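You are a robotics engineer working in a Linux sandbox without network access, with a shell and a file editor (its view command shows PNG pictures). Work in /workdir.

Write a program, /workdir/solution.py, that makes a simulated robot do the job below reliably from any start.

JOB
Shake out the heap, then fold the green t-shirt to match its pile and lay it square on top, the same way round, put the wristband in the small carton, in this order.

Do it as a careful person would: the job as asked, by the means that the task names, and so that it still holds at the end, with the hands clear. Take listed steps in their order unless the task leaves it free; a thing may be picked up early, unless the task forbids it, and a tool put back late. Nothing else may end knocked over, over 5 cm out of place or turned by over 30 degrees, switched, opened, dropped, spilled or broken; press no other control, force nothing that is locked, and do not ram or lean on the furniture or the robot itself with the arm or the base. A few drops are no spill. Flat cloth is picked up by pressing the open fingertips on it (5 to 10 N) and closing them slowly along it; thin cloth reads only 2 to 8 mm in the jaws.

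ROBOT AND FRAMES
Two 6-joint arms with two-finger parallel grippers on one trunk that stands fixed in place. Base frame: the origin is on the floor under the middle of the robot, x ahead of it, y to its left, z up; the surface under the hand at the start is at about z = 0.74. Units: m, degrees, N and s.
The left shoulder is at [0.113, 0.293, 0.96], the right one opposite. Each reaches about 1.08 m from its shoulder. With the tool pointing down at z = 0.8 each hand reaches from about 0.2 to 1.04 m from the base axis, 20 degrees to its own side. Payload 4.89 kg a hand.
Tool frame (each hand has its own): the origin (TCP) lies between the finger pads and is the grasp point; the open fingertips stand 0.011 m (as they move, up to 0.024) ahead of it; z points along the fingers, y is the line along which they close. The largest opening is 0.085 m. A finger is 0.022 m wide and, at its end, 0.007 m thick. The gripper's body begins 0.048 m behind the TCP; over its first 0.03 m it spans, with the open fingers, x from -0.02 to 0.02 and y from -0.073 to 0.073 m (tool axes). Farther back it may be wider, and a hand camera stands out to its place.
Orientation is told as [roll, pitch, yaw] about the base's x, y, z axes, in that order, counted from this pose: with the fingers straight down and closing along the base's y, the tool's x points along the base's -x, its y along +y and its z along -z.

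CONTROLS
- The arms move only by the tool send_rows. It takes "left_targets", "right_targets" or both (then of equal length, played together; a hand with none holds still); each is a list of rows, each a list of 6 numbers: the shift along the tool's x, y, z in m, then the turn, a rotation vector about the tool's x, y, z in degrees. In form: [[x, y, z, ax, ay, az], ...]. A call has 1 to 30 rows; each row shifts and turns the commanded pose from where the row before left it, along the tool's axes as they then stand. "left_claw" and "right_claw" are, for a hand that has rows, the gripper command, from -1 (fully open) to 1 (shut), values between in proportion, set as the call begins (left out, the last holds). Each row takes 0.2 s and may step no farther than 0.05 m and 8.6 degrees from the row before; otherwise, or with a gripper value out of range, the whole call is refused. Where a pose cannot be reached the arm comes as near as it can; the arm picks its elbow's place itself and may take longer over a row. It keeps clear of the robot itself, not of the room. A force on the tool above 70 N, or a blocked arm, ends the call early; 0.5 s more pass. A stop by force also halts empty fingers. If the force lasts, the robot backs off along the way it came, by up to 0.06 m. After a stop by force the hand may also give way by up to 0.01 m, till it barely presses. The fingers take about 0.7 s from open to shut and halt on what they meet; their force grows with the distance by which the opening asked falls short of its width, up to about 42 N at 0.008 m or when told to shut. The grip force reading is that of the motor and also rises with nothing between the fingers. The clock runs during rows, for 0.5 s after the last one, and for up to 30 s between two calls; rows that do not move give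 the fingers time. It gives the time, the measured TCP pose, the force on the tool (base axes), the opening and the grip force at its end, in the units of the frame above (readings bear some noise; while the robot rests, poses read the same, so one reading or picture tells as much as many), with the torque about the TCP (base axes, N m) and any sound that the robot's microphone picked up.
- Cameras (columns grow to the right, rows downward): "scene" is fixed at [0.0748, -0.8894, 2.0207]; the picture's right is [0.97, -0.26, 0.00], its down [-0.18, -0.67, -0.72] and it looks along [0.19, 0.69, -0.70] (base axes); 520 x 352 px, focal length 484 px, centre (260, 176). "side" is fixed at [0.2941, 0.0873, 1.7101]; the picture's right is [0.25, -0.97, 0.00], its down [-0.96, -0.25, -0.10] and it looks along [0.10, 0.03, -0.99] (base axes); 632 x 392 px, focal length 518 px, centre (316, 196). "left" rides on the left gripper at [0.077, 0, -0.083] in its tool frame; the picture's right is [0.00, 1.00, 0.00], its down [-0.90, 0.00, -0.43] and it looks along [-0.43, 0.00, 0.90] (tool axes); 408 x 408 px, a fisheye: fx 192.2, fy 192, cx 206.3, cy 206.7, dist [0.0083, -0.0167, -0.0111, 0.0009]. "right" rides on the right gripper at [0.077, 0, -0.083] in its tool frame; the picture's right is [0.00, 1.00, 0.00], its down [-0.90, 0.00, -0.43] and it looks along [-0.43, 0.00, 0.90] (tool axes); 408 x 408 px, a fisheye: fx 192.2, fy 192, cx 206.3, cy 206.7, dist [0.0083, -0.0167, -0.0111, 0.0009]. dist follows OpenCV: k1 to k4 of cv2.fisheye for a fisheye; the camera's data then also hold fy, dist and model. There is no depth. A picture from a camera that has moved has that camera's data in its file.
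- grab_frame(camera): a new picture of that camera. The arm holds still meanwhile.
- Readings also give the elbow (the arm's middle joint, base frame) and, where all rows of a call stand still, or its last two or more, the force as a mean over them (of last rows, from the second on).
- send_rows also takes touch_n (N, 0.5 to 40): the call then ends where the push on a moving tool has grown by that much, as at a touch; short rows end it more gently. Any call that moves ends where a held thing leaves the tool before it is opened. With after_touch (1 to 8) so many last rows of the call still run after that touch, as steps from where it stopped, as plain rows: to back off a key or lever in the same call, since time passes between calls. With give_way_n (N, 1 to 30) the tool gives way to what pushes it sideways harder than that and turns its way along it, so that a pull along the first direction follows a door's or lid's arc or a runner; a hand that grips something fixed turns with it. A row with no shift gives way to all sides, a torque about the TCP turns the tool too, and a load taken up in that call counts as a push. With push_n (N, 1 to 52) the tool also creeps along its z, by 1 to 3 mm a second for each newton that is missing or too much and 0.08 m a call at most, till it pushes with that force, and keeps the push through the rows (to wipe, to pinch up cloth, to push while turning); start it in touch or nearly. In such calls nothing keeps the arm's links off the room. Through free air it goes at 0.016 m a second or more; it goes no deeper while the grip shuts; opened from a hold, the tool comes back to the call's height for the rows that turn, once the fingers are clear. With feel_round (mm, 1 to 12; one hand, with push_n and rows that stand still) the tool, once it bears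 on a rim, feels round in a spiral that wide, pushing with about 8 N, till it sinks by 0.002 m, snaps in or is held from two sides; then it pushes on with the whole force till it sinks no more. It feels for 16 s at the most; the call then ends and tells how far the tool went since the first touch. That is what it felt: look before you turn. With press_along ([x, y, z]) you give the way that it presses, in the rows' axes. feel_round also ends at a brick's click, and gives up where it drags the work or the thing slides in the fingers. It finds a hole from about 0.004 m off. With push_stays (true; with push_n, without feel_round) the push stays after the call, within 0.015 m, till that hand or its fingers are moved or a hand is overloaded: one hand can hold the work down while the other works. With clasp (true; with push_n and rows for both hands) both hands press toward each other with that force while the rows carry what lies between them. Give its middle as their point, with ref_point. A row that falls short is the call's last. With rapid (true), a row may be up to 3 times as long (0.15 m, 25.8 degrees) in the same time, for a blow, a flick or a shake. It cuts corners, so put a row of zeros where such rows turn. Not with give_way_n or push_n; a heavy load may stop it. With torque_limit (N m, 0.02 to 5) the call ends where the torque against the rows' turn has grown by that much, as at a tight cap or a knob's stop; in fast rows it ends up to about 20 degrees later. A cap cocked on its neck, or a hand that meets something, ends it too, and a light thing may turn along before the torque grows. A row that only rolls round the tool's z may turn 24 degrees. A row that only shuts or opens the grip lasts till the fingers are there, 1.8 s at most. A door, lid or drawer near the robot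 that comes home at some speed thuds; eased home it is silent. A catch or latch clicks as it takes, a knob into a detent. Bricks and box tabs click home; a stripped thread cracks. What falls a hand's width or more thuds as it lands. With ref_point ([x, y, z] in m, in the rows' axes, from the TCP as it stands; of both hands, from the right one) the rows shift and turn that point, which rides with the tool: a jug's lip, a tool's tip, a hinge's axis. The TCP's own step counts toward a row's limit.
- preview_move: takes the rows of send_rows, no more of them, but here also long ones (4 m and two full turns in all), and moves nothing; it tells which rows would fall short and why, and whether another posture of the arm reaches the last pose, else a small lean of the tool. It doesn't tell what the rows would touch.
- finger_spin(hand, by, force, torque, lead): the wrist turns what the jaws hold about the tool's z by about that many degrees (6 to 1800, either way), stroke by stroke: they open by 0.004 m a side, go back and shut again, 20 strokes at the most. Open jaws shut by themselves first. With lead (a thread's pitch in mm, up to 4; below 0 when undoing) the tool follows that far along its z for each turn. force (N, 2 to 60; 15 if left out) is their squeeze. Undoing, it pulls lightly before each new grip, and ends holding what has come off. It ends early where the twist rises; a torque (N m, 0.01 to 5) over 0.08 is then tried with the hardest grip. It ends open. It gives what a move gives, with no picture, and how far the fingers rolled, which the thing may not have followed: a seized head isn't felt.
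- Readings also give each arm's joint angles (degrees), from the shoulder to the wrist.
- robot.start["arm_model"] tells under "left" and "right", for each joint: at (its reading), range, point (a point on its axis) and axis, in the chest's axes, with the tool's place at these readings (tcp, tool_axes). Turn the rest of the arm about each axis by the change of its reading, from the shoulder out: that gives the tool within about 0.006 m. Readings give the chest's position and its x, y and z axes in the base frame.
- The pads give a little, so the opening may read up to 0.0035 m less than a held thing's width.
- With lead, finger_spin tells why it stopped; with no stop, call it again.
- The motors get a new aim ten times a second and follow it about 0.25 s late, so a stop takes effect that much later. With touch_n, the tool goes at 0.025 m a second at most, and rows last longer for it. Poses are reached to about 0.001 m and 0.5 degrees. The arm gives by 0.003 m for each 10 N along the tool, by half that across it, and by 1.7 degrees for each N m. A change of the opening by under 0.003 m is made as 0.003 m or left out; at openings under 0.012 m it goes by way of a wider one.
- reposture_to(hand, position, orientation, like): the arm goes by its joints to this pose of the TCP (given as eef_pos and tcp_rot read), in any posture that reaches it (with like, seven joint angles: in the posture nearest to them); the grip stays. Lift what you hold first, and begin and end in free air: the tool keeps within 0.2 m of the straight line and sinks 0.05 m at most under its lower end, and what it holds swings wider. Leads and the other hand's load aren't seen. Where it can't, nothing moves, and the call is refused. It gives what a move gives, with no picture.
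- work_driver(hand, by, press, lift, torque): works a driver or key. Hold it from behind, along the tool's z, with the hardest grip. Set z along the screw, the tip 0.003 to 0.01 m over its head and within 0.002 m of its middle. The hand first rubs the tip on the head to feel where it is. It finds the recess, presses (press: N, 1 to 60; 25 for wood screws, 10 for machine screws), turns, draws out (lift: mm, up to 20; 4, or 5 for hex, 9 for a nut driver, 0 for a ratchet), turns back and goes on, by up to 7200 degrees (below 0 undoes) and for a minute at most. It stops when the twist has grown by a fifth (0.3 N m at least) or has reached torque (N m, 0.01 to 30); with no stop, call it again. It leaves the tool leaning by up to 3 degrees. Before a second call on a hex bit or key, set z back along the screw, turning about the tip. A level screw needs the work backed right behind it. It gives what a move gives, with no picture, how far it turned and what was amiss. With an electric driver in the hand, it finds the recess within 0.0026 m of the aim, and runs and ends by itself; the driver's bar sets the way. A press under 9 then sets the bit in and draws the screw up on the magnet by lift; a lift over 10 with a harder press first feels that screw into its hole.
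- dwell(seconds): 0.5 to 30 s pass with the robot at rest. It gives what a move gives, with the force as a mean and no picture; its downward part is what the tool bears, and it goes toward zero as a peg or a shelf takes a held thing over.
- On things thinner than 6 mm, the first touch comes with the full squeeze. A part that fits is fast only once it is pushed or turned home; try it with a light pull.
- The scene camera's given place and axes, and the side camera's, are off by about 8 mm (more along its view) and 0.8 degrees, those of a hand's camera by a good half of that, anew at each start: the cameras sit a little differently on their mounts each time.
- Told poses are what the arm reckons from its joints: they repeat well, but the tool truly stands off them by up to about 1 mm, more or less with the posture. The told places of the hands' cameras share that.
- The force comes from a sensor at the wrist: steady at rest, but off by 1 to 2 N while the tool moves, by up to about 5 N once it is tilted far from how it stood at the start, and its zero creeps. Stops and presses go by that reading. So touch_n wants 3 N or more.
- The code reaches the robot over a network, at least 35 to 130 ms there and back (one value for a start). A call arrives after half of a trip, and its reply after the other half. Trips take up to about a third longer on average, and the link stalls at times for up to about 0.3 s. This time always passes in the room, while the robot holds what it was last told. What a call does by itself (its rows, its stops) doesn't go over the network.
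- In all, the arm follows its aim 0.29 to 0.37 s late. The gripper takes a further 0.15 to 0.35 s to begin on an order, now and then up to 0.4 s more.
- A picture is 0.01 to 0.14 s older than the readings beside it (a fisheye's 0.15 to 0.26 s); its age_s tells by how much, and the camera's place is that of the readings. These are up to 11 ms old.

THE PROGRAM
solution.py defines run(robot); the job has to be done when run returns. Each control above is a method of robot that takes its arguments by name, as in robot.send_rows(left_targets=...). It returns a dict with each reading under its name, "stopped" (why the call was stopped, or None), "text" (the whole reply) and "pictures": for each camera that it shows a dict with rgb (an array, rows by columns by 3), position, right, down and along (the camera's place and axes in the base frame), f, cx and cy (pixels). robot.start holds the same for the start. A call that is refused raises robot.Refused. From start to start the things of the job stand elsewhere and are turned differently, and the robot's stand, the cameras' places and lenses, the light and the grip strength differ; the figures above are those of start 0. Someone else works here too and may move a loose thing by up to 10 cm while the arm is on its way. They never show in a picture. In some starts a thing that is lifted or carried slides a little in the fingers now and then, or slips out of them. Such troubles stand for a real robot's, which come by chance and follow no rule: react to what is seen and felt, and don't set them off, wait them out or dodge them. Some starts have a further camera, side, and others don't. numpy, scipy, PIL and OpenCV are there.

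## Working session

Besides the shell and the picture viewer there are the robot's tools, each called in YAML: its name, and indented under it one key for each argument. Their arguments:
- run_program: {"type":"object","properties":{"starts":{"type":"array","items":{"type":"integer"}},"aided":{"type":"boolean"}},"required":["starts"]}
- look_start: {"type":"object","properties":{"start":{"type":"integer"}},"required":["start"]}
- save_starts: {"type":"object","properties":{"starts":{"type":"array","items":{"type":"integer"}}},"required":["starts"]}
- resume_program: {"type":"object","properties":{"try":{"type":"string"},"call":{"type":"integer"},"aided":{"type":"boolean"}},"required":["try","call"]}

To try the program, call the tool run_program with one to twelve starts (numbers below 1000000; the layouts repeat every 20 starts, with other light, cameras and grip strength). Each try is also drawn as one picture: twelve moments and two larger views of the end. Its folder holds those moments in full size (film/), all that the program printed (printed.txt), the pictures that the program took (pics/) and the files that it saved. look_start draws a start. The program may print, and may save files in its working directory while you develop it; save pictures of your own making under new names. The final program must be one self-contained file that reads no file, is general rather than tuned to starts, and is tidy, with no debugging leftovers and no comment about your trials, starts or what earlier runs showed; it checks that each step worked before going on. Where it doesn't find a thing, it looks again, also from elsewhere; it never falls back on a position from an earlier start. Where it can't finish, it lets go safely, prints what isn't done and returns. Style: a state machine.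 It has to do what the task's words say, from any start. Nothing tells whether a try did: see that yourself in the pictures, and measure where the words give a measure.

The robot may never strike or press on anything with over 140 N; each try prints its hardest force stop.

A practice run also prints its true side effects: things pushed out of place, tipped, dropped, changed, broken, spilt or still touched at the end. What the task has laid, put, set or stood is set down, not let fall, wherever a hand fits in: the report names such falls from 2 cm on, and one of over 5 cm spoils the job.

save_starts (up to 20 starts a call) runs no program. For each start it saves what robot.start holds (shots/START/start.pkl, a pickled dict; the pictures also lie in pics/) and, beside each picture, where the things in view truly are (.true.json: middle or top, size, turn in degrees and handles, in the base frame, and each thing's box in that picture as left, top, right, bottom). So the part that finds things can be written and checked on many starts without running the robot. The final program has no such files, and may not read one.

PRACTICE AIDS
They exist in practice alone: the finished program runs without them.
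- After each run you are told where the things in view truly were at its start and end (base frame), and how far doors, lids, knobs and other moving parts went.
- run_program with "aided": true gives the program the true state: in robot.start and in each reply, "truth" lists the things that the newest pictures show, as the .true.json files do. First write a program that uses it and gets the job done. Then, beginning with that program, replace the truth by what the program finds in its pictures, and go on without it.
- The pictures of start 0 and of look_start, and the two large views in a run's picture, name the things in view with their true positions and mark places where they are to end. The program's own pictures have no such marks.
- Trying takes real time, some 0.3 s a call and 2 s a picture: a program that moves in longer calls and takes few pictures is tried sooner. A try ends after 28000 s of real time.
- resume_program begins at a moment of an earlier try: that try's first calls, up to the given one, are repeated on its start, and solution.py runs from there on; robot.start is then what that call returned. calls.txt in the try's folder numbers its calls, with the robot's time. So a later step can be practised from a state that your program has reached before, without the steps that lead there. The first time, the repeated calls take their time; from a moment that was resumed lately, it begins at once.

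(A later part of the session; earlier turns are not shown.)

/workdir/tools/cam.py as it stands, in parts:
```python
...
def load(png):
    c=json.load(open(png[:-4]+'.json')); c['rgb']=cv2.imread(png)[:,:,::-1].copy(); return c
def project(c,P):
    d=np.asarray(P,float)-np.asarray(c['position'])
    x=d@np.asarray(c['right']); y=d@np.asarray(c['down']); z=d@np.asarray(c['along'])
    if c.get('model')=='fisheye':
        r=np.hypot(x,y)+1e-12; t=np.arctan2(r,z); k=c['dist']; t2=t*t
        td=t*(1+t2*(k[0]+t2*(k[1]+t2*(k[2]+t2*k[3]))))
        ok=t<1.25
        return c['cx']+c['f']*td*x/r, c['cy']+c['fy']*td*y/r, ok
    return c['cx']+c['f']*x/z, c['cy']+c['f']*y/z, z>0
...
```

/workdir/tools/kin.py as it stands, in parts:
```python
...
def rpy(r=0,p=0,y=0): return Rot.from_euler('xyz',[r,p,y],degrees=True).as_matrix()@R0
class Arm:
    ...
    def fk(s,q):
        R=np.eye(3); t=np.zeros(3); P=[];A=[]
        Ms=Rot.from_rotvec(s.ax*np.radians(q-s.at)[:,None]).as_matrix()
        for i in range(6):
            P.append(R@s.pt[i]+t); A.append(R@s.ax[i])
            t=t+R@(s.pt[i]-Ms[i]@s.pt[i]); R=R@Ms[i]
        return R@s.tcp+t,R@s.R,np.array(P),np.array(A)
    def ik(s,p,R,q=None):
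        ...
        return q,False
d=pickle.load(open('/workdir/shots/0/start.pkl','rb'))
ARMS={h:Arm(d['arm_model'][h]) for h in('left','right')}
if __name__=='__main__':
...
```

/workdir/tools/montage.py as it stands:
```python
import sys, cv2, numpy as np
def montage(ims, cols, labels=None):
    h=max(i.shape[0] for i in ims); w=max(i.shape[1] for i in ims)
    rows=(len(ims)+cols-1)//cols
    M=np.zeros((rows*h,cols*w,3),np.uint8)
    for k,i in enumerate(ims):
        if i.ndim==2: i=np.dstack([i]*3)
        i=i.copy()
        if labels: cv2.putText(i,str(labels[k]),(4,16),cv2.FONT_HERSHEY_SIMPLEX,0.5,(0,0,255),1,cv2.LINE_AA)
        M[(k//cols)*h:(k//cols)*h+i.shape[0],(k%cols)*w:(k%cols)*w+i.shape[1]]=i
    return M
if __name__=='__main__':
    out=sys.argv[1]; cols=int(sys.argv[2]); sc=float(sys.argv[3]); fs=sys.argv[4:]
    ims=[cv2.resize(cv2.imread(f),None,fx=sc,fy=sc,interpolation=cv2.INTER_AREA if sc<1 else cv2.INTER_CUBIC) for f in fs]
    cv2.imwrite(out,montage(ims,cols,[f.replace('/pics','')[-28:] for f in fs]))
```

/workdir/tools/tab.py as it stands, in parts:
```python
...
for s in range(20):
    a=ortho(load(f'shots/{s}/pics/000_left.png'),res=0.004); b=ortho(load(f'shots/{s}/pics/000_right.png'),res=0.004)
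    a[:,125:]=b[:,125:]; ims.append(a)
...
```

View /workdir/tmp/a.png

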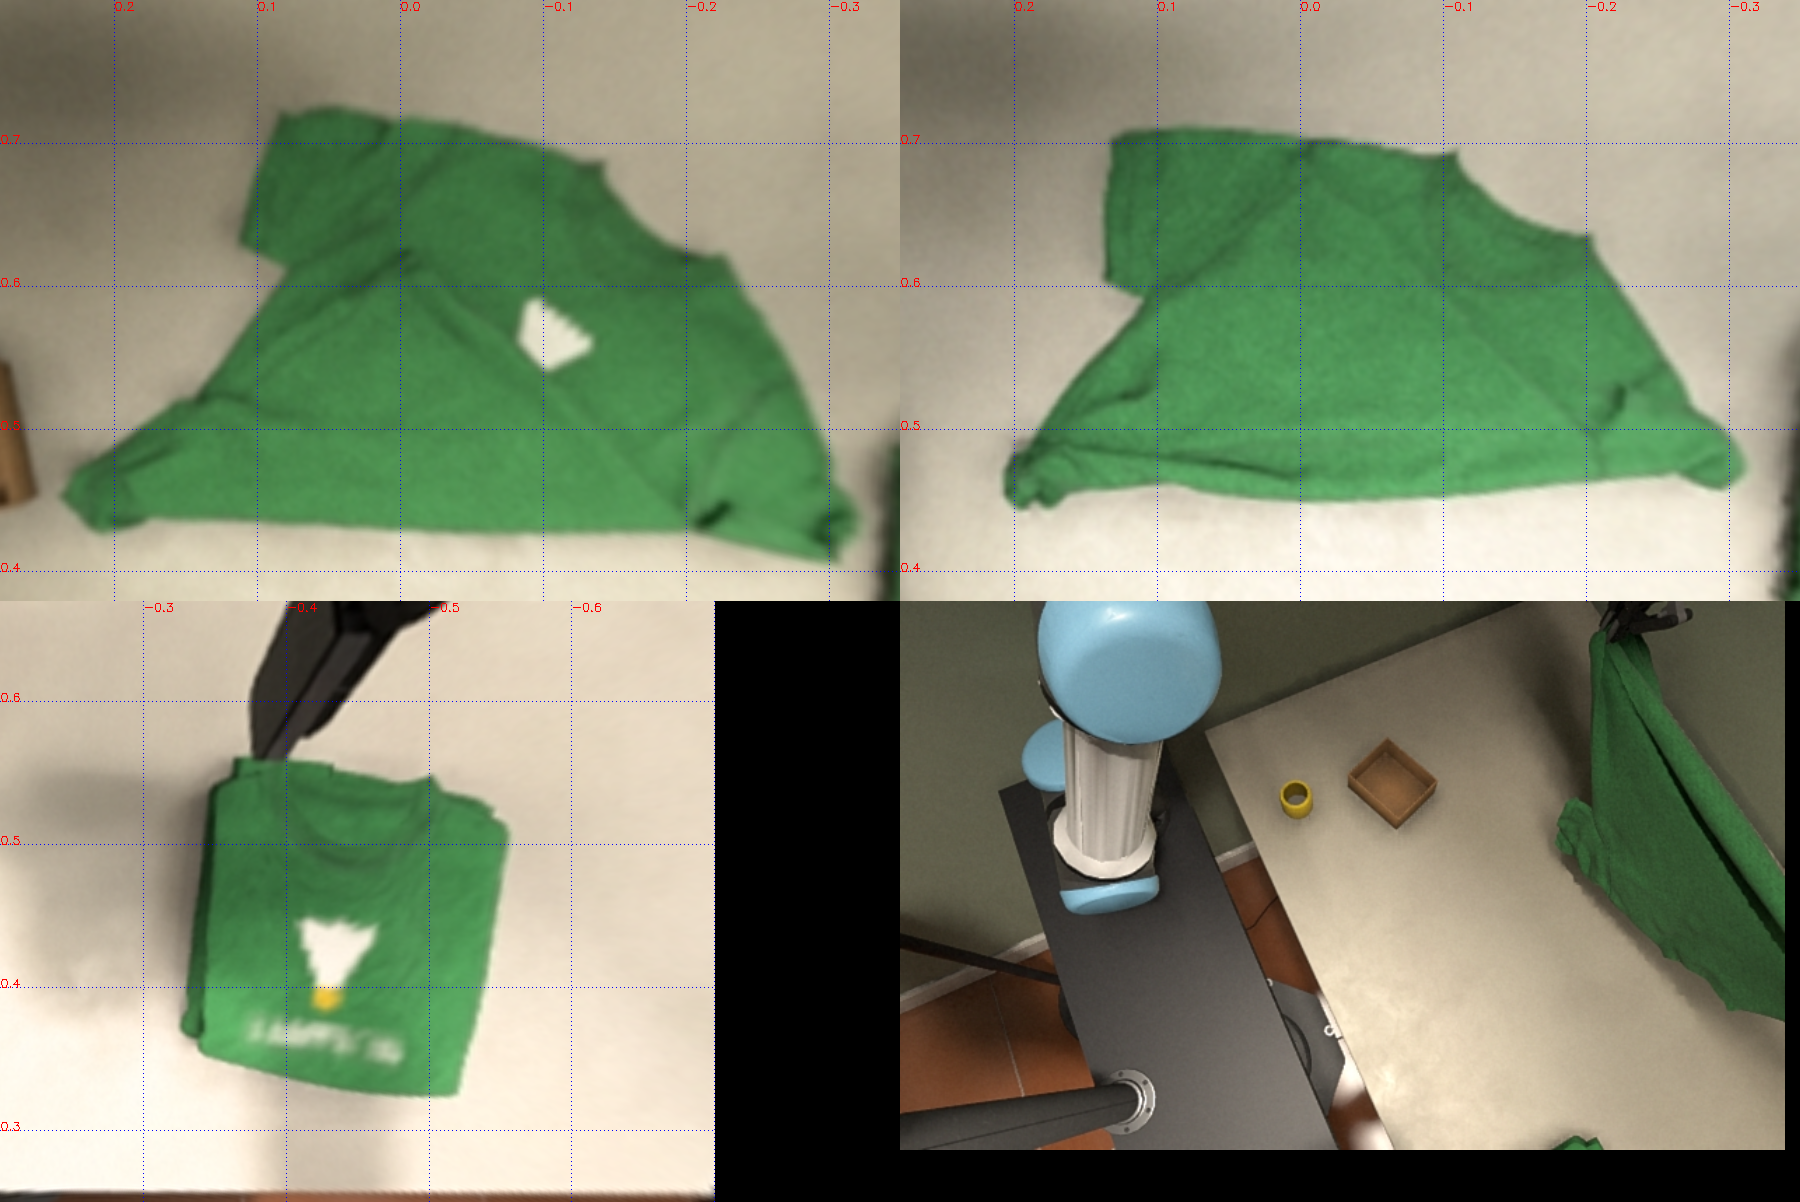

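```bash
cd /workdir; cat > tools/clear.py <<'E'
import sys; sys.path.insert(0,'/workdir/tools')
from kin import *
def spheres(a,q):
    t,R,P,A=a.fk(q)
    side=P[1]-P[0]; side[2]=0; side/=np.linalg.norm(side)
    w=t-0.242*R[:,2]; el=P[2]-0.131*side; n=(P[3]-P[4])/np.linalg.norm(P[3]-P[4]); m=(w-P[4])/np.linalg.norm(w-P[4])
    segs=[(P[0],P[1]+0.015*side,0.065),(P[1],P[2],0.055),(P[2]+0.015*side,el,0.062),(el,P[3],0.045),(P[3]+0.02*n,P[4],0.045),(P[4]-0.02*m,w,0.045),(w-0.02*R[:,2],t-0.1*R[:,2],0.043),
          (t-0.07*R[:,2]-0.04*R[:,1],t-0.07*R[:,2]+0.04*R[:,1],0.025),(t-0.07*R[:,2],t,0.02),(t-0.1*R[:,2],t-0.09*R[:,2]+0.08*R[:,0],0.02)]
    C=[];r=[]
    for p,q_,rad in segs:
        k=int(np.linalg.norm(p-q_)/0.03)+2
        C.append(np.linspace(p,q_,k)); r+= [rad]*k
    return np.vstack(C),np.array(r)
def clr(pl,Rl,pr,Rr):
    S=[]
    for h,p,R in(('left',pl,Rl),('right',pr,Rr)):
        q,ok=ARMS[h].ik(np.array(p,float),R)
        if not ok: return np.nan
        S.append(spheres(ARMS[h],q))
    D=np.linalg.norm(S[0][0][:,None]-S[1][0][None],axis=2)-S[0][1][:,None]-S[1][1][None]
    return D.min()
if __name__=='__main__':
    for ang in (-45,-30,-15,0,15,30,45):
        # ang: direction from collar to hem
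        e=np.array([np.cos(np.radians(ang)),np.sin(np.radians(ang)),0]); u=np.array([-e[1],e[0],0]); c=np.array([0.58,-0.04,0.765])
        out=[]
        for s in (1,-1):
            for near,far in (('L','R'),('R','L')):
                v=[]
                for un,uf,z in ((0.24,0.14,0),(0.1,0.1,0.1),(-0.04,0.06,0)):
                    pn=c-0.1*e+s*un*u+[0,0,z]; pf=c+0.21*e+s*uf*u+[0,0,z/3]
                    R=rpy(0,0,ang)
                    v.append(clr(pn,R,pf,R) if near=='L' else clr(pf,R,pn,R))
                out.append('%s near%s %5.2f'%('left ' if s>0 else 'right',near,np.min(v)))
        print(ang,out)
    for ang in (-60,-40,-20,0,20,40,60,90):
        e=np.array([np.cos(np.radians(ang)),np.sin(np.radians(ang)),0]); u=np.array([-e[1],e[0],0]); c=np.array([0.5,-0.04,0.765])
        print('pair',ang,[round(clr(c+d*u,rpy(0,0,ang),c-d*u,rpy(0,0,ang)),3) for d in (0.07,0.085,0.15)])
    for ang in (-20,0,20):
        e=np.array([np.cos(np.radians(ang)),np.sin(np.radians(ang)),0]); u=np.array([-e[1],e[0],0])
        for c in ([0.56,-0.46,0.82],[0.62,-0.45,0.82],[0.33,-0.46,1.03],[0.28,-0.46,1.03]):
            c=np.array(c); Z=Rot.from_euler('z',ang,degrees=True).as_matrix()
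            print('pile',ang,c,[round(clr(c+0.075*u,Z@rpy(-t,0,0),c-0.075*u,Z@rpy(t2,0,0)),3) for t,t2 in ((0,0),(15,0),(30,0),(45,0),(30,15))])
E
python3 tools/clear.py; cat runs/004_start0/calls.txt | head -12
```

```text
-45 ['left  nearL  0.15', 'left  nearR -0.08', 'right nearL  0.14', 'right nearR -0.03']
-30 ['left  nearL  0.13', 'left  nearR -0.04', 'right nearL  0.12', 'right nearR   nan']
-15 ['left  nearL  0.12', 'left  nearR  0.03', 'right nearL  0.12', 'right nearR   nan']
0 ['left  nearL  0.12', 'left  nearR  0.10', 'right nearL  0.08', 'right nearR   nan']
15 ['left  nearL  0.07', 'left  nearR  0.12', 'right nearL  0.02', 'right nearR   nan']
30 ['left  nearL  0.01', 'left  nearR  0.13', 'right nearL -0.04', 'right nearR  0.14']
45 ['left  nearL -0.03', 'left  nearR  0.15', 'right nearL   nan', 'right nearR  0.16']
pair -60 [np.float64(0.01), np.float64(0.04), np.float64(0.157)]
pair -40 [np.float64(0.01), np.float64(0.04), np.float64(0.17)]
pair -20 [np.float64(0.01), np.float64(0.04), np.float64(0.17)]
pair 0 [np.float64(0.01), np.float64(0.04), np.float64(0.17)]
pair 20 [np.float64(0.01), np.float64(0.04), np.float64(0.17)]
pair 40 [np.float64(0.01), np.float64(0.04), np.float64(0.17)]
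pair 60 [np.float64(0.01), np.float64(0.04), np.float64(0.144)]
pair 90 [np.float64(-0.031), np.float64(-0.012), np.float64(0.104)]
pile -20 [ 0.56 -0.46  0.82] [nan, nan, np.float64(0.061), np.float64(0.081), np.float64(0.08)]
pile -20 [ 0.62 -0.45  0.82] [nan, nan, nan, np.float64(0.081), nan]
pile -20 [ 0.33 -0.46  1.03] [np.float64(0.02), np.float64(0.04), np.float64(0.061), np.float64(0.081), np.float64(0.08)]
pile -20 [ 0.28 -0.46  1.03] [np.float64(0.014), np.float64(0.04), np.float64(0.045), np.float64(0.045), np.float64(0.034)]
pile 0 [ 0.56 -0.46  0.82] [nan, np.float64(0.04), np.float64(0.061), np.float64(0.082), np.float64(0.08)]
pile 0 [ 0.62 -0.45  0.82] [nan, np.float64(0.04), np.float64(0.061), np.float64(0.081), np.float64(0.08)]
pile 0 [ 0.33 -0.46  1.03] [np.float64(0.006), np.float64(0.04), np.float64(0.061), np.float64(0.067), np.float64(0.062)]
pile 0 [ 0.28 -0.46  1.03] [np.float64(-0.015), np.float64(0.034), np.float64(0.034), np.float64(0.025), np.float64(0.015)]
pile 20 [ 0.56 -0.46  0.82] [nan, np.float64(0.04), np.float64(0.061), np.float64(0.082), np.float64(0.08)]
pile 20 [ 0.62 -0.45  0.82] [nan, np.float64(0.04), np.float64(0.061), np.float64(0.082), np.float64(0.08)]
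pile 20 [ 0.33 -0.46  1.03] [np.float64(-0.026), np.float64(0.025), np.float64(0.061), np.float64(0.046), np.float64(0.045)]
pile 20 [ 0.28 -0.46  1.03] [np.float64(-0.042), np.float64(0.013), np.float64(0.03), np.float64(0.012), np.float64(0.011)]
1 2.8 s send_rows
2 5.3 s send_rows
3 11.0 s send_rows
4 17.7 s send_rows
5 19.2 s send_rows
6 19.3 s grab_frame
7 22.6 s send_rows
8 24.3 s send_rows
9 28.3 s send_rows
10 30.1 s send_rows
11 31.0 s send_rows
12 31.9 s send_rows
```

```bash
cd /workdir; mkdir -p src; cat > src/10_base.py <<'E'
import time, pickle  #DEV
import cv2
import numpy as np
from scipy import ndimage
from scipy.spatial.transform import Rotation

HANDS = ("left", "right")
OTHER = {"left": "right", "right": "left"}
SIDE = {"left": 1.0, "right": -1.0}
UP = np.array([0.0, 0.0, 1.0])
TOOL_DOWN = np.diag([-1.0, 1.0, -1.0])
MAX_OPENING = 0.085
TIP = 0.023                 # fingertips ahead of the TCP, jaws half shut or more


def say(*a):  #DEV
    with open("log.txt", "a") as f: print(*a, file=f)  #DEV


# ------------------------------------------------------------------ geometry

def unit(v):
    v = np.asarray(v, float)
    return v / (np.linalg.norm(v) + 1e-12)


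def heading(degrees):
    return np.array([np.cos(np.radians(degrees)), np.sin(np.radians(degrees))])


def bearing(v):
    return float(np.degrees(np.arctan2(v[1], v[0])))


def wrap(degrees, period=360.0):
    return (degrees + period / 2) % period - period / 2


def at(xy, z):
    return np.array([xy[0], xy[1], z], float)


def turn(axis, degrees):
    return Rotation.from_rotvec(unit(axis) * np.radians(degrees)).as_matrix()


def tool(yaw=0.0, point=None, lean=0.0):
    """Tool axes: fingers down and turned by yaw, then leant to point toward a level direction."""
    axes = turn(UP, yaw) @ TOOL_DOWN
    return axes if point is None else leant(axes, point, lean)


def leant(axes, point, lean):
    return turn(np.cross(at(point, 0.0), UP), lean) @ axes


class Frame:
    """A place and a heading on the table. Own coordinates: across (to the left), along."""

    def __init__(self, origin, angle):
        self.origin, self.angle = np.array(origin[:2], float), float(angle)
        self.along, self.across = heading(angle), heading(angle + 90)

    def world(self, points):
        points = np.asarray(points, float)
        return self.origin + points[..., :1] * self.across + points[..., 1:2] * self.along

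    def own(self, points):
        d = np.asarray(points, float)[..., :2] - self.origin
        return np.stack([d @ self.across, d @ self.along], -1)


def resample(line, spacing):
    line = np.asarray(line, float)
    s = np.r_[0, np.cumsum(np.linalg.norm(np.diff(line, axis=0), axis=1))]
    t = np.linspace(0, s[-1], max(int(s[-1] / spacing), 1) + 1)
    return np.stack([np.interp(t, s, line[:, k]) for k in range(line.shape[1])], 1)


E
cat > src/30_vision.py <<'E'
# -------------------------------------------------------------------- vision

CELL = 0.002
X_FAR, X_NEAR, Y_LEFT, Y_RIGHT = 1.14, 0.12, 0.72, -0.82
GRID = np.stack(np.meshgrid(np.arange(X_FAR, X_NEAR, -CELL), np.arange(Y_LEFT, Y_RIGHT, -CELL),
                            indexing="ij"), -1).astype(np.float32)


def to_cell(points):
    points = np.asarray(points, float)
    return np.stack([(Y_LEFT - points[..., 1]) / CELL, (X_FAR - points[..., 0]) / CELL], -1)


def from_cell(cells):
    cells = np.asarray(cells, float)
    return np.stack([X_FAR - cells[..., 1] * CELL, Y_LEFT - cells[..., 0] * CELL], -1)


def sample(image, points):
    cells = to_cell(points)
    return ndimage.map_coordinates(image, [cells[..., 1], cells[..., 0]], order=1, mode="nearest")


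def filled(polygon):
    mask = np.zeros(GRID.shape[:2], np.uint8)
    cv2.fillPoly(mask, [np.round(to_cell(polygon) * 16).astype(np.int32)], 1, shift=4)
    return mask > 0


def disc(radius):
    size = 2 * int(round(radius / CELL)) + 1
    return cv2.getStructuringElement(cv2.MORPH_ELLIPSE, (size, size))


def grown(mask, by):
    grow = cv2.dilate if by > 0 else cv2.erode
    return grow(mask.astype(np.uint8), disc(abs(by))) > 0


def patches(mask, least_area):
    """The connected parts of a mask, holes filled, largest first."""
    contours, _ = cv2.findContours(mask.astype(np.uint8), cv2.RETR_EXTERNAL, cv2.CHAIN_APPROX_NONE)
    contours = [c for c in contours if cv2.contourArea(c) * CELL ** 2 >= least_area]
    return [Patch(c) for c in sorted(contours, key=cv2.contourArea, reverse=True)]


class Patch:
    """A region of the table, as a mask and as an outline."""

    def __init__(self, contour):
        mask = np.zeros(GRID.shape[:2], np.uint8)
        cv2.drawContours(mask, [contour], -1, 1, cv2.FILLED)
        self.mask = mask > 0
        self.points = GRID[self.mask].astype(float)
        self.area = len(self.points) * CELL ** 2
        self.centre = self.points.mean(0)
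        line = ndimage.gaussian_filter1d(from_cell(contour[:, 0]), 1.0, axis=0, mode="wrap")
        self.outline = resample(np.vstack([line, line[:1]]), 0.003)[:-1]
        self._distance = None

    def distance(self, points):
        """Signed distance to the outline, negative inside."""
        if self._distance is None:
            inside = self.mask.astype(np.uint8)
            field = (cv2.distanceTransform(1 - inside, cv2.DIST_L2, 5)
                     - cv2.distanceTransform(inside, cv2.DIST_L2, 5))
            self._distance = cv2.GaussianBlur((field - 0.5 * np.sign(field)) * CELL, (0, 0), 0.8)
        return sample(self._distance, points)

    def inward(self, point, reach=0.035):
        """The direction from a point of the outline into the region."""
        near = self.points[np.linalg.norm(self.points - point, axis=1) < reach]
        return unit((near.mean(0) if len(near) else self.centre) - point)

    def nearest(self, point):
        return self.outline[np.argmin(np.linalg.norm(self.outline - point, axis=1))]


def project(camera, points):
    """Picture columns and rows of points of the base frame, and whether they are in view."""
    axes = np.array([camera["right"], camera["down"], camera["along"]], np.float32)
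    x, y, z = np.moveaxis((points - np.asarray(camera["position"], np.float32)) @ axes.T, -1, 0)
    radius = np.hypot(x, y) + 1e-9
    angle = np.arctan2(radius, z)
    k1, k2, k3, k4 = (float(k) for k in camera["dist"])
    square = angle * angle
    scale = angle * (1 + square * (k1 + square * (k2 + square * (k3 + square * k4)))) / radius
    return camera["cx"] + camera["f"] * scale * x, camera["cy"] + camera["fy"] * scale * y, angle < 1.07


class TopView:
    """A hand camera's picture, drawn from straight above on a level plane."""

    def __init__(self, camera, z):
        self.camera, self.z = camera, z
        self.eye = np.asarray(camera["position"], float)
        column, row, self.seen = project(camera, np.dstack([GRID, np.full(GRID.shape[:2], z, np.float32)]))
        picture = np.asarray(camera["rgb"], np.float32)
        self.rgb = cv2.remap(picture, column.astype(np.float32), row.astype(np.float32), cv2.INTER_LINEAR)
        self.rgb *= self.seen[..., None]
        colours = self.rgb[::6, ::6][self.seen[::6, ::6]]
        pale = colours[np.ptp(colours, axis=1) < 0.35 * colours.max(1)]
        bright = pale[pale.sum(1) >= np.percentile(pale.sum(1), 40)]
        self.colour = cv2.GaussianBlur(self.rgb / np.median(bright, axis=0).astype(np.float32), (0, 0), 0.7)
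        self.red, self.green, self.blue = np.moveaxis(self.colour, -1, 0)

    def cloth(self):
        tint = (self.green - self.red) / (self.green + 0.04)
        mask = (tint > 0.22) & (self.green - self.blue > 0.1 * self.green + 0.01) & (self.green > 0.07)
        return cv2.morphologyEx(mask.astype(np.uint8), cv2.MORPH_OPEN, disc(CELL)) > 0

    def raised(self, points, z):
        """Where points of this view truly lie if they are at the height z."""
        return self.eye[:2] + (np.asarray(points) - self.eye[:2]) * (self.eye[2] - z) / (self.eye[2] - self.z)

    def lowered(self, points, z):
        """Where points at the height z show in this view."""
        return self.eye[:2] + (np.asarray(points) - self.eye[:2]) * (self.eye[2] - self.z) / (self.eye[2] - z)


E
cat > src/40_shirt.py <<'E'
# ------------------------------------------------------------- shirt outline

# Half of the flat shirt, from the middle of the collar's top: across, and along toward the hem.
NECK, COLLAR, SEAM = (0.0, 0.018), (0.055, 0.0), (0.147, 0.046)
CUFF_TOP, CUFF_LOW, ARMPIT, HEM = (0.267, 0.111), (0.220, 0.202), (0.150, 0.165), (0.150, 0.455)
NECKLINE = [NECK, (0.022, 0.016), (0.042, 0.009), COLLAR]


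def mirrored(points, side=-1.0):
    return np.asarray(points, float) * [side, 1.0]


def traced(half, spacing=0.008):
    """Points and outward normals along a piece of the outline and its mirror image."""
    line = resample(np.vstack([mirrored(half)[:0:-1], half]), spacing)
    tangent = np.gradient(line, axis=0)
    tangent /= np.linalg.norm(tangent, axis=1, keepdims=True)
    return line, np.stack([tangent[:, 1], -tangent[:, 0]], 1)


def snapped(patch, frame, points, slack=0.006, rounds=12):
    """The frame moved so that the given own points come onto the patch's outline."""
    for _ in range(rounds):
        world = frame.world(points)
        gap = patch.distance(world)
        slope = np.stack([patch.distance(world + d) - patch.distance(world - d)
                          for d in np.eye(2) * CELL], 1) / (2 * CELL)
        arm = world - frame.origin
        rows = np.c_[slope, arm[:, 0] * slope[:, 1] - arm[:, 1] * slope[:, 0]]
        weighted = rows.T / (1 + (gap / slack) ** 2) ** 2
        step = -np.linalg.solve(weighted @ rows + np.diag([0.3, 0.3, 0.003]), weighted @ gap)
        frame = Frame(frame.origin + step[:2], frame.angle + np.degrees(step[2]))
    return frame


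def misfit(patch, world, normals, cap=0.012):
    """0 for a point that lies on the outline and faces its way, up to 1 for one that does not."""
    outward = (patch.distance(world + 0.005 * normals) - patch.distance(world - 0.005 * normals)) / 0.01
    return np.minimum(np.abs(patch.distance(world)) / cap + np.clip(0.9 - outward, 0, 2), 1.0)


def find_shoulders(patch):
    """The frame in which collar and shoulders best fit the outline, and the misfit of the three."""
    points, normals = traced(NECKLINE + [SEAM, (0.19, 0.069)])
    parts = [np.abs(points[:, 0]) < 0.065, points[:, 0] >= 0.065, points[:, 0] <= -0.065]

    def rate(costs):
        return np.stack([costs[..., part].mean(-1) for part in parts], -1)

    def turned(vectors, angle):
        c, s = np.cos(angle)[..., None], np.sin(angle)[..., None]
        return np.stack([vectors[:, 1] * c - vectors[:, 0] * s, vectors[:, 1] * s + vectors[:, 0] * c], -1)

    line = patch.outline
    chord = (np.roll(line, -12, 0) - np.roll(line, 12, 0))[::2]
    angles = np.arctan2(chord[:, 1], chord[:, 0]) + np.pi / 2
    inward = np.c_[np.cos(angles), np.sin(angles)]
    angles += np.pi * (patch.distance(line[::2] + 0.01 * inward) > patch.distance(line[::2] - 0.01 * inward))
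    angles = (angles[:, None] + np.radians([-16, -8, 0, 8, 16])).ravel()
    origins = np.repeat(line[::2], 5, 0) - NECK[1] * np.c_[np.cos(angles), np.sin(angles)]
    coarse = rate(misfit(patch, origins[:, None] + turned(points, angles), turned(normals, angles), 0.025))
    best = None
    for k in np.argsort(coarse @ [2, 1, 1])[:8]:
        frame = snapped(patch, Frame(origins[k], np.degrees(angles[k])), points)
        costs = rate(misfit(patch, frame.world(points), frame.world(normals) - frame.origin))
        if best is None or costs @ [2, 1, 1] < best[1] @ [2, 1, 1]:
            best = frame, costs
    return best


E
cat > tools/vis.py <<'E'
import sys,glob,time; sys.path.insert(0,'/workdir/tools')
from cam import load
from montage import montage
for f in ('10_base','30_vision','40_shirt'): exec(open(f'/workdir/src/{f}.py').read())
def bgr(v): return np.clip(v.colour[:,:,::-1]*200,0,255).astype('u1').copy()
def dots(im,pts,col=(0,0,255),r=1):
    for p in np.atleast_2d(to_cell(pts)): cv2.circle(im,(int(round(p[0])),int(round(p[1]))),r,col,-1)
def crop(im,x0=0.22,x1=0.95,y0=-0.42,y1=0.32):
    return im[int((X_FAR-x1)/CELL):int((X_FAR-x0)/CELL),int((Y_LEFT-y1)/CELL):int((Y_LEFT-y0)/CELL)].copy()
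E
python3 - <<'E'
exec(open('/workdir/tools/vis.py').read())
ims=[];lab=[]
for s in (0,1,2,3,4,6,7,8,9,12,14,18):
    f=sorted(glob.glob(f'runs/004_start{s}/pics/*_left.png'))[3]
    c=load(f); t=time.time(); v=TopView(c,0.745); m=v.cloth(); m[:,int((Y_LEFT+0.32)/CELL):]=0; p=patches(m,0.01)[0]; t1=time.time()
    fr,co=find_shoulders(p); t2=time.time()
    im=bgr(v); dots(im,p.outline,(255,0,0),0); dots(im,fr.world(traced(NECKLINE+[SEAM,CUFF_TOP,CUFF_LOW,ARMPIT,HEM])[0]))
    ims.append(crop(im)); lab.append('%d %s A%.3f'%(s,np.round(co,2),p.area))
print(t1-t,t2-t1)
cv2.imwrite('tmp/a.png',montage(ims,4,lab))
E
```

```text
0.022303342819213867 0.020384788513183594
```

View /workdir/tmp/a.png

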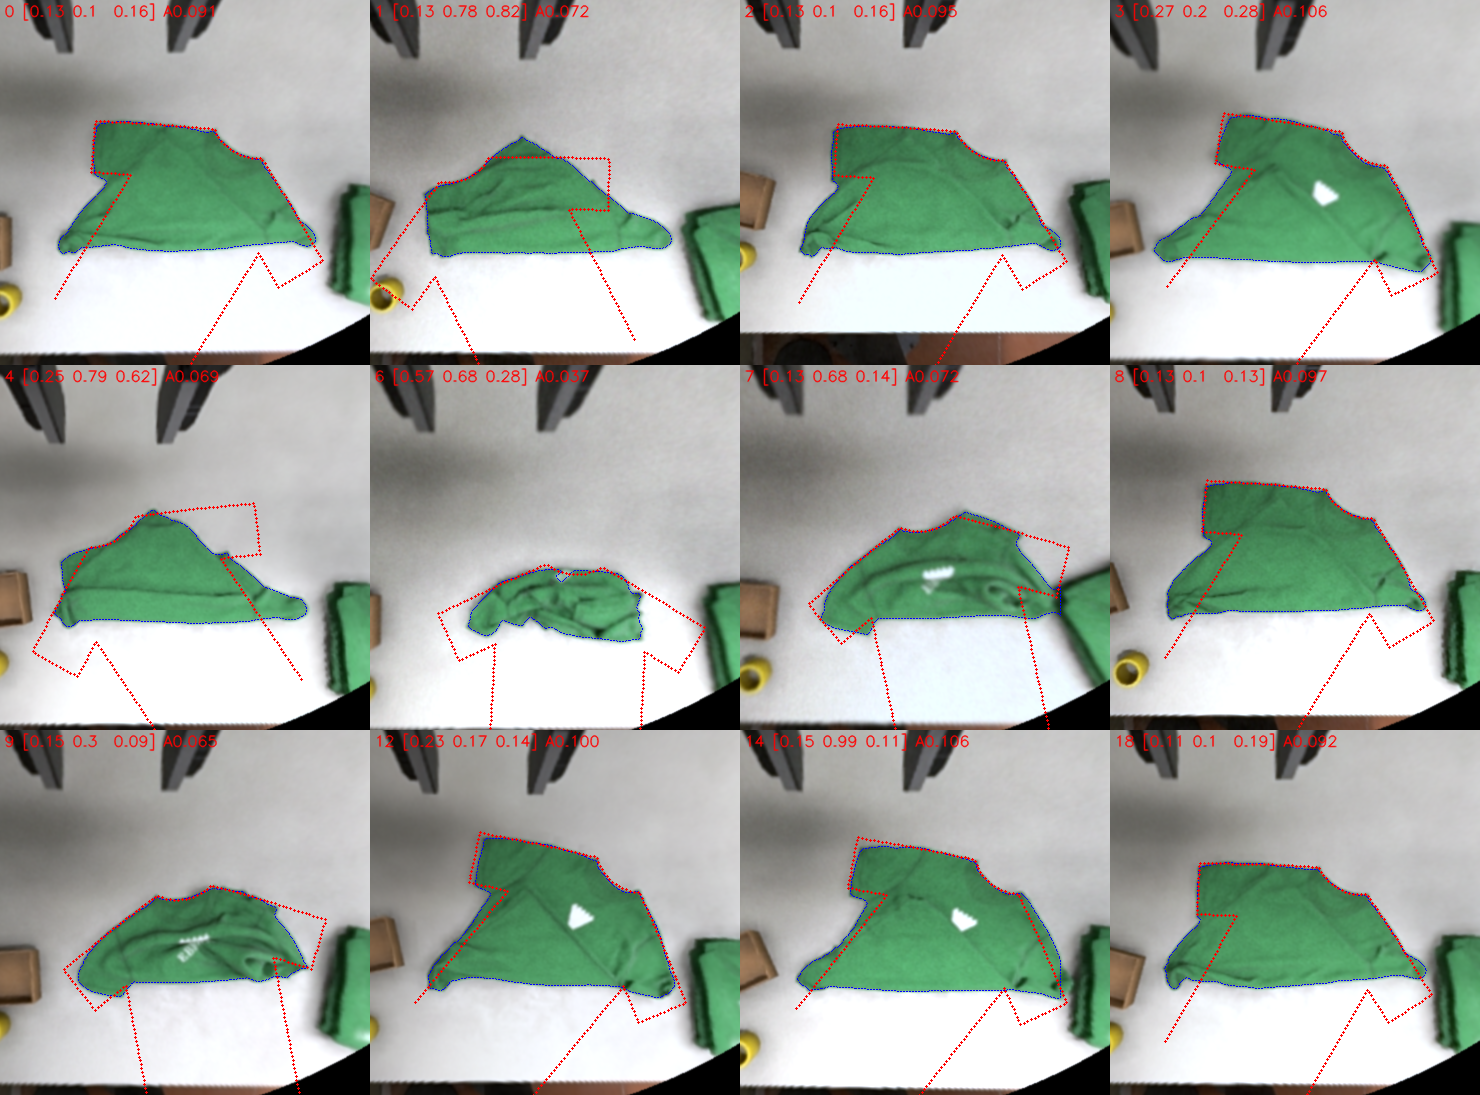

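```bash
cd /workdir; cat > src/20_motion.py <<'E'
# -------------------------------------------------------------------- motion

class Setback(Exception):
    """A step did not go as planned; the hands let go and the table is looked at anew."""


class Room:
    """What the arms have to keep clear of. The edges are filled in from a picture."""

    def __init__(self):
        self.table = 0.74
        self.near, self.far, self.left = 0.18, 0.98, 0.56

    def admits(self, balls):
        x, y, z, radius = balls.T
        under_shelf = (x + radius > self.far - SHELF_DEPTH) & (z + radius > self.table + SHELF_HEIGHT)
        at_wall = (x + radius > self.far) | (y + radius > self.left + 0.005)
        return not np.any(under_shelf | at_wall | (x - radius < -FREE_BEHIND))


class Kinematics:
    """One arm, from the model that the robot gives of itself."""

    def __init__(self, model, chest):
        joints = [k for k, (low, high) in enumerate(model["range"]) if high > low]
        self.home, self.limits, self.points, self.axes = (
            np.array(model[key], float)[joints] for key in ("at", "range", "point", "axis"))
        self.joints = joints
        self.points += chest
        self.tcp, self.tool = np.array(model["tcp"]) + chest, np.array(model["tool_axes"]).T

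    def forward(self, angles):
        turns = Rotation.from_rotvec(self.axes * np.radians(angles - self.home)[:, None]).as_matrix()
        axes, shift, points, lines = np.eye(3), np.zeros(3), [], []
        for point, line, step in zip(self.points, self.axes, turns):
            points.append(axes @ point + shift)
            lines.append(axes @ line)
            shift, axes = shift + axes @ (point - step @ point), axes @ step
        return axes @ self.tcp + shift, axes @ self.tool, np.array(points), np.array(lines)

    def solve(self, position, axes, angles):
        """Joint angles for a pose, with the arm not fully stretched, or None."""
        for _ in range(30):
            tcp, now, points, lines = self.forward(angles)
            error = np.r_[position - tcp, 0.3 * Rotation.from_matrix(axes @ now.T).as_rotvec()]
            if np.linalg.norm(error) < 0.001:
                return angles if angles[2] > 22 else None
            rates = np.r_[np.cross(lines, tcp - points).T, 0.3 * lines.T]
            step = np.degrees(rates.T @ np.linalg.solve(rates @ rates.T + 1e-4 * np.eye(6), error))
            angles = np.clip(angles + step * min(1, 30 / np.abs(step).max()), *self.limits.T)
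        return None

    def balls(self, angles):
        """Balls (x, y, z, radius) that cover the arm from the upper arm to the fingertips."""
        tcp, axes, points, _ = self.forward(angles)
        ahead, side = axes[:, 2], unit((points[1] - points[0]) * [1, 1, 0])
        wrist, elbow = tcp - 0.242 * ahead, points[2] - 0.131 * side
        links = [(points[1], points[2], 0.055), (points[2], elbow, 0.062), (elbow, points[3], 0.045),
                 (points[3] + 0.02 * unit(points[3] - points[4]), points[4], 0.045),
                 (points[4], wrist, 0.045), (wrist - 0.02 * ahead, tcp - 0.1 * ahead, 0.043),
                 (tcp - 0.07 * ahead - 0.035 * axes[:, 1], tcp - 0.07 * ahead + 0.035 * axes[:, 1], 0.025),
                 (tcp, tcp - 0.07 * ahead, 0.015), (tcp - 0.1 * ahead, tcp - 0.09 * ahead + 0.08 * axes[:, 0], 0.02)]
        share = np.linspace(0, 1, 8)[:, None]
        return np.vstack([np.c_[a + share * (b - a), np.full(8, radius)] for a, b, radius in links])


class Arms:
    """Both arms, moved by poses (position, axes) in the base frame."""

    def __init__(self, robot, room):
        self.robot, self.room, self.reading = robot, room, robot.start
        model = robot.start.get("arm_model") or ARM_MODEL  #DEV
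        self.arm = {h: Kinematics(model[h], np.array(robot.start["chest position"])) for h in HANDS}
        self.pose = {h: self.measured(h) for h in HANDS}
        self.t0 = time.time()  #DEV

    def measured(self, hand):
        axes = Rotation.from_euler("xyz", self.reading[hand + "_tcp_rot"], degrees=True).as_matrix()
        return np.array(self.reading[hand + "_eef_pos"], float), axes @ TOOL_DOWN

    def position(self, hand):
        return self.pose[hand][0]

    def axes(self, hand):
        return self.pose[hand][1]

    def opening(self, hand):
        return self.reading[hand + "_gripper_width"]

    def force(self, hand):
        return np.array(self.reading[hand + "_contact_force"], float)

    def angles(self, hand):
        return np.array(self.reading[hand + "_joint angles"], float)[self.arm[hand].joints]

    def holds(self, hand):
        return 0.0008 < self.opening(hand) < 0.03

    def admits(self, hand, pose):
        angles = self.arm[hand].solve(*pose, self.angles(hand))
        return angles is not None and self.room.admits(self.arm[hand].balls(angles))

    def eased(self, hand, position, axes):
        """The pose, with the fingers leant away from the shoulder as far as reach and room ask."""
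        away = np.asarray(position)[:2] - self.arm[hand].points[0, :2]
        for lean in range(0, 61, 10):
            pose = np.asarray(position, float), leant(axes, away, lean)
            if self.admits(hand, pose):
                break
        return pose

    def plan(self, stations, step, turn_step):
        """One pose for each row and hand. A station names poses by hand, and may set step or rows."""
        paths = {h: [self.pose[h]] for h in HANDS if any(h in station for station in stations)}
        for station in stations:
            legs = {}
            for hand, path in paths.items():
                position, axes = station.get(hand, path[-1])
                legs[hand] = position - path[-1][0], Rotation.from_matrix(path[-1][1].T @ axes).as_rotvec()
            rows = int(np.ceil(max([station.get("rows", 1)] + [
                max(np.linalg.norm(shift) / station.get("step", step), np.degrees(np.linalg.norm(spin)) / turn_step)
                for shift, spin in legs.values()])))
            for hand, (shift, spin) in legs.items():
                position, axes = paths[hand][-1]
                paths[hand] += [(position + shift * k / rows, axes @ Rotation.from_rotvec(spin * k / rows).as_matrix())
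                                for k in range(1, rows + 1)]
        return paths

    def objection(self, paths):
        """Why the paths can't be gone, or None."""
        angles = {h: self.angles(h) for h in HANDS}
        balls = {h: self.arm[h].balls(angles[h]) for h in HANDS}
        for k in range(1, len(next(iter(paths.values())))):
            for hand, path in paths.items():
                angles[hand] = self.arm[hand].solve(*path[k], angles[hand])
                if angles[hand] is None:
                    return f"the {hand} hand can't reach {np.round(path[k][0], 2)}"
                balls[hand] = self.arm[hand].balls(angles[hand])
                if not self.room.admits(balls[hand]):
                    return f"the {hand} arm would meet the room at {np.round(path[k][0], 2)}"
            a, b = balls["left"], balls["right"]
            if (np.linalg.norm(a[:, None, :3] - b[None, :, :3], axis=2) - a[:, None, 3] - b[None, :, 3]).min() < 0.005:
                return "the arms would meet"
        return None

    def can(self, *stations):
        return self.objection(self.plan(stations, 0.08, 20.0)) is None

    def move(self, *stations, step=0.048, jaws=None, **options):
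        """Goes through the stations. True if it was stopped by the touch that was asked for."""
        rapid = max(station.get("step", step) for station in stations) > 0.05
        paths = self.plan(stations, step, 16.0 if rapid else 8.4)
        objection = self.objection(paths)
        if objection:
            raise Setback(objection)
        if rapid:
            options["rapid"] = True
        for hand, opening in (jaws or {}).items():
            options[hand + "_claw"] = 1 - 2 * opening / MAX_OPENING
        for first in range(0, len(next(iter(paths.values()))) - 1, 30):
            pieces = {hand: path[first:first + 31] for hand, path in paths.items()}
            rows = {hand + "_targets": [[*map(float, a.T @ (q - p)),
                                         *map(float, Rotation.from_matrix(a.T @ b).as_rotvec(degrees=True))]
                                        for (p, a), (q, b) in zip(piece, piece[1:])]
                    for hand, piece in pieces.items()}
            self.reading = self.robot.send_rows(**rows, **options)
            self.pose.update({hand: piece[-1] for hand, piece in pieces.items()})
            self.log(pieces)  #DEV
            stop = self.reading["stopped"]
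            short = any(np.linalg.norm(self.measured(h)[0] - self.position(h)) > 0.02 for h in pieces)
            if stop or short:
                self.pose.update({hand: self.measured(hand) for hand in pieces})
                if "touch_n" in options and stop:
                    return True
                raise Setback(stop or "an arm fell short")
        return False

    def set_jaws(self, **openings):
        self.move({hand: self.pose[hand] for hand in openings}, jaws=openings)

    def shifted(self, hands, by):
        return {hand: (self.position(hand) + by, self.axes(hand)) for hand in hands}

    def picture(self, hand):
        reply = self.robot.grab_frame(camera=hand)
        self.truth = reply.get("truth")  #DEV
        return reply["pictures"][hand]

    def log(self, hands):  #DEV
        r = self.reading; self.calls = getattr(self, "calls", 0) + 1  #DEV
        say("    t%.1f r%.0f" % (r["time_s"], time.time() - self.t0), *["%s %s %s w%.1f F%s" % (h[0], np.round(r[h + "_eef_pos"], 3).tolist(), [round(v) for v in r[h + "_tcp_rot"]], 1000 * self.opening(h), [round(v) for v in self.force(h)]) for h in hands], r["stopped"] or "", *[x for x in r["text"].split("\n") if ":" not in x])  #DEV


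E
python3 - <<'E'
s=open('/workdir/src/10_base.py').read()
s=s.replace("""TIP = 0.023                 # fingertips ahead of the TCP, jaws half shut or more
""","""TIP = 0.023                 # fingertips ahead of the TCP, jaws half shut or more
SHELF_DEPTH, SHELF_HEIGHT = 0.25, 0.56      # the shelf on the far wall, over the table
FREE_BEHIND = 0.24          # free room behind the robot's middle
""")
open('/workdir/src/10_base.py','w').write(s)
import pickle
d=pickle.load(open('/workdir/shots/0/start.pkl','rb'))
open('/workdir/src/15_dev.py','w').write("ARM_MODEL = %r  #DEV\nLAYOUTS = %r  #DEV\n"%(d['arm_model'],[pickle.load(open(f'/workdir/shots/{s}/start.pkl','rb'))['left_eef_pos'] for s in range(20)]))
s=open('/workdir/src/40_shirt.py').read()
old=s[s.index("    best = None\n"):]
new='''    best = None
    for k in np.argsort(2 * coarse[:, 0] + coarse[:, 1:].min(1) + 0.5 * coarse[:, 1:].max(1))[:8]:
        frame = snapped(patch, Frame(origins[k], np.degrees(angles[k])), points)
        costs = [misfit(patch, frame.world(points[parts[0]]), frame.world(normals[parts[0]]) - frame.origin).mean()]
        grips = []
        for side, part in ((1, parts[1]), (-1, parts[2])):
            hinge = mirrored(COLLAR, side)
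            swung = [Frame(frame.world(hinge), frame.angle + swing) for swing in range(-15, 16, 3)]
            fits = [misfit(patch, f.world(points[part] - hinge), f.world(normals[part]) - f.origin).mean()
                    for f in swung]
            costs.append(min(fits))
            grips.append(swung[int(np.argmin(fits))])
        if best is None or np.dot(costs, [2, 1, 1]) < np.dot(best[1], [2, 1, 1]):
            best = frame, np.array(costs), grips
    return best


'''
s=s.replace(old,new)
open('/workdir/src/40_shirt.py','w').write(s)
E
cat > src/50_things.py <<'E'
# ------------------------------------------------------ table, pile and carton

def table_edges(view):
    """The near, far and left edge of the table, from the steps in brightness."""
    grey = np.where(view.seen & ~grown(view.cloth(), 0.01), view.blue, np.nan)
    xs, ys = GRID[:, 0, 0], GRID[0, :, 1]

    def edge(profile, places, low, high):
        profile = np.log(np.nan_to_num(profile, nan=0.5) + 0.1)
        step = np.roll(profile, 3) - np.roll(profile, -3)
        return step, (places > low) & (places < high)

    middle = np.abs(ys - view.eye[1]) < 0.06
    step, zone = edge(np.ma.median(np.ma.masked_invalid(grey[:, middle]), axis=1).filled(np.nan), xs, 0.15, 0.34)
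    near = float(xs[zone][np.argmax(step[zone])])
    strip = (xs > near + 0.02) & (xs < near + 0.4)
    step, zone = edge(np.ma.median(np.ma.masked_invalid(grey[strip]), axis=0).filled(np.nan), ys, 0.45, 0.70)
    return near, float(ys[zone][np.argmin(step[zone])])


def boxed(points):
    """The smallest rectangle round points: a frame at its middle that heads away, and its sizes."""
    centre, size, angle = cv2.minAreaRect(np.asarray(points, np.float32))
    frame = Frame(centre, wrap(angle, 90.0))
    return frame, np.ptp(frame.own(points), axis=0)


def corners(frame, size):
    return frame.world(np.array([[1, 1], [-1, 1], [-1, -1], [1, -1]]) * np.asarray(size) / 2)


def band_mask(view):
    warm = np.minimum(view.red, view.green)
    return (view.blue < 0.45 * warm) & (view.green > 0.72 * view.red) & (view.red > 0.85 * view.green) & (warm > 0.2)


def carton_mask(view):
    return ((view.green < 0.82 * view.red) & (view.blue < 0.68 * view.red) & (view.green > 0.45 * view.red)
            & (view.red > 0.12))


E
python3 - <<'E'
exec(open('/workdir/tools/vis.py').read()); exec(open('/workdir/src/50_things.py').read())
ims=[];lab=[]
for s in range(20):
    v=TopView(load(f'shots/{s}/pics/000_left.png'),0.74)
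    im=bgr(v); e=table_edges(v)
    for m,col in ((band_mask(v),(0,0,255)),(carton_mask(v),(255,0,0)),(v.cloth(),(255,0,255))):
        for p in patches(m,0.0003): dots(im,p.outline,col,0)
    ims.append(crop(im,0.15,0.7,-0.15,0.7)); lab.append('%d %.3f %.3f'%(s,*e))
cv2.imwrite('tmp/a.png',montage(ims,4,lab))
E
```

```text
(no output)
```

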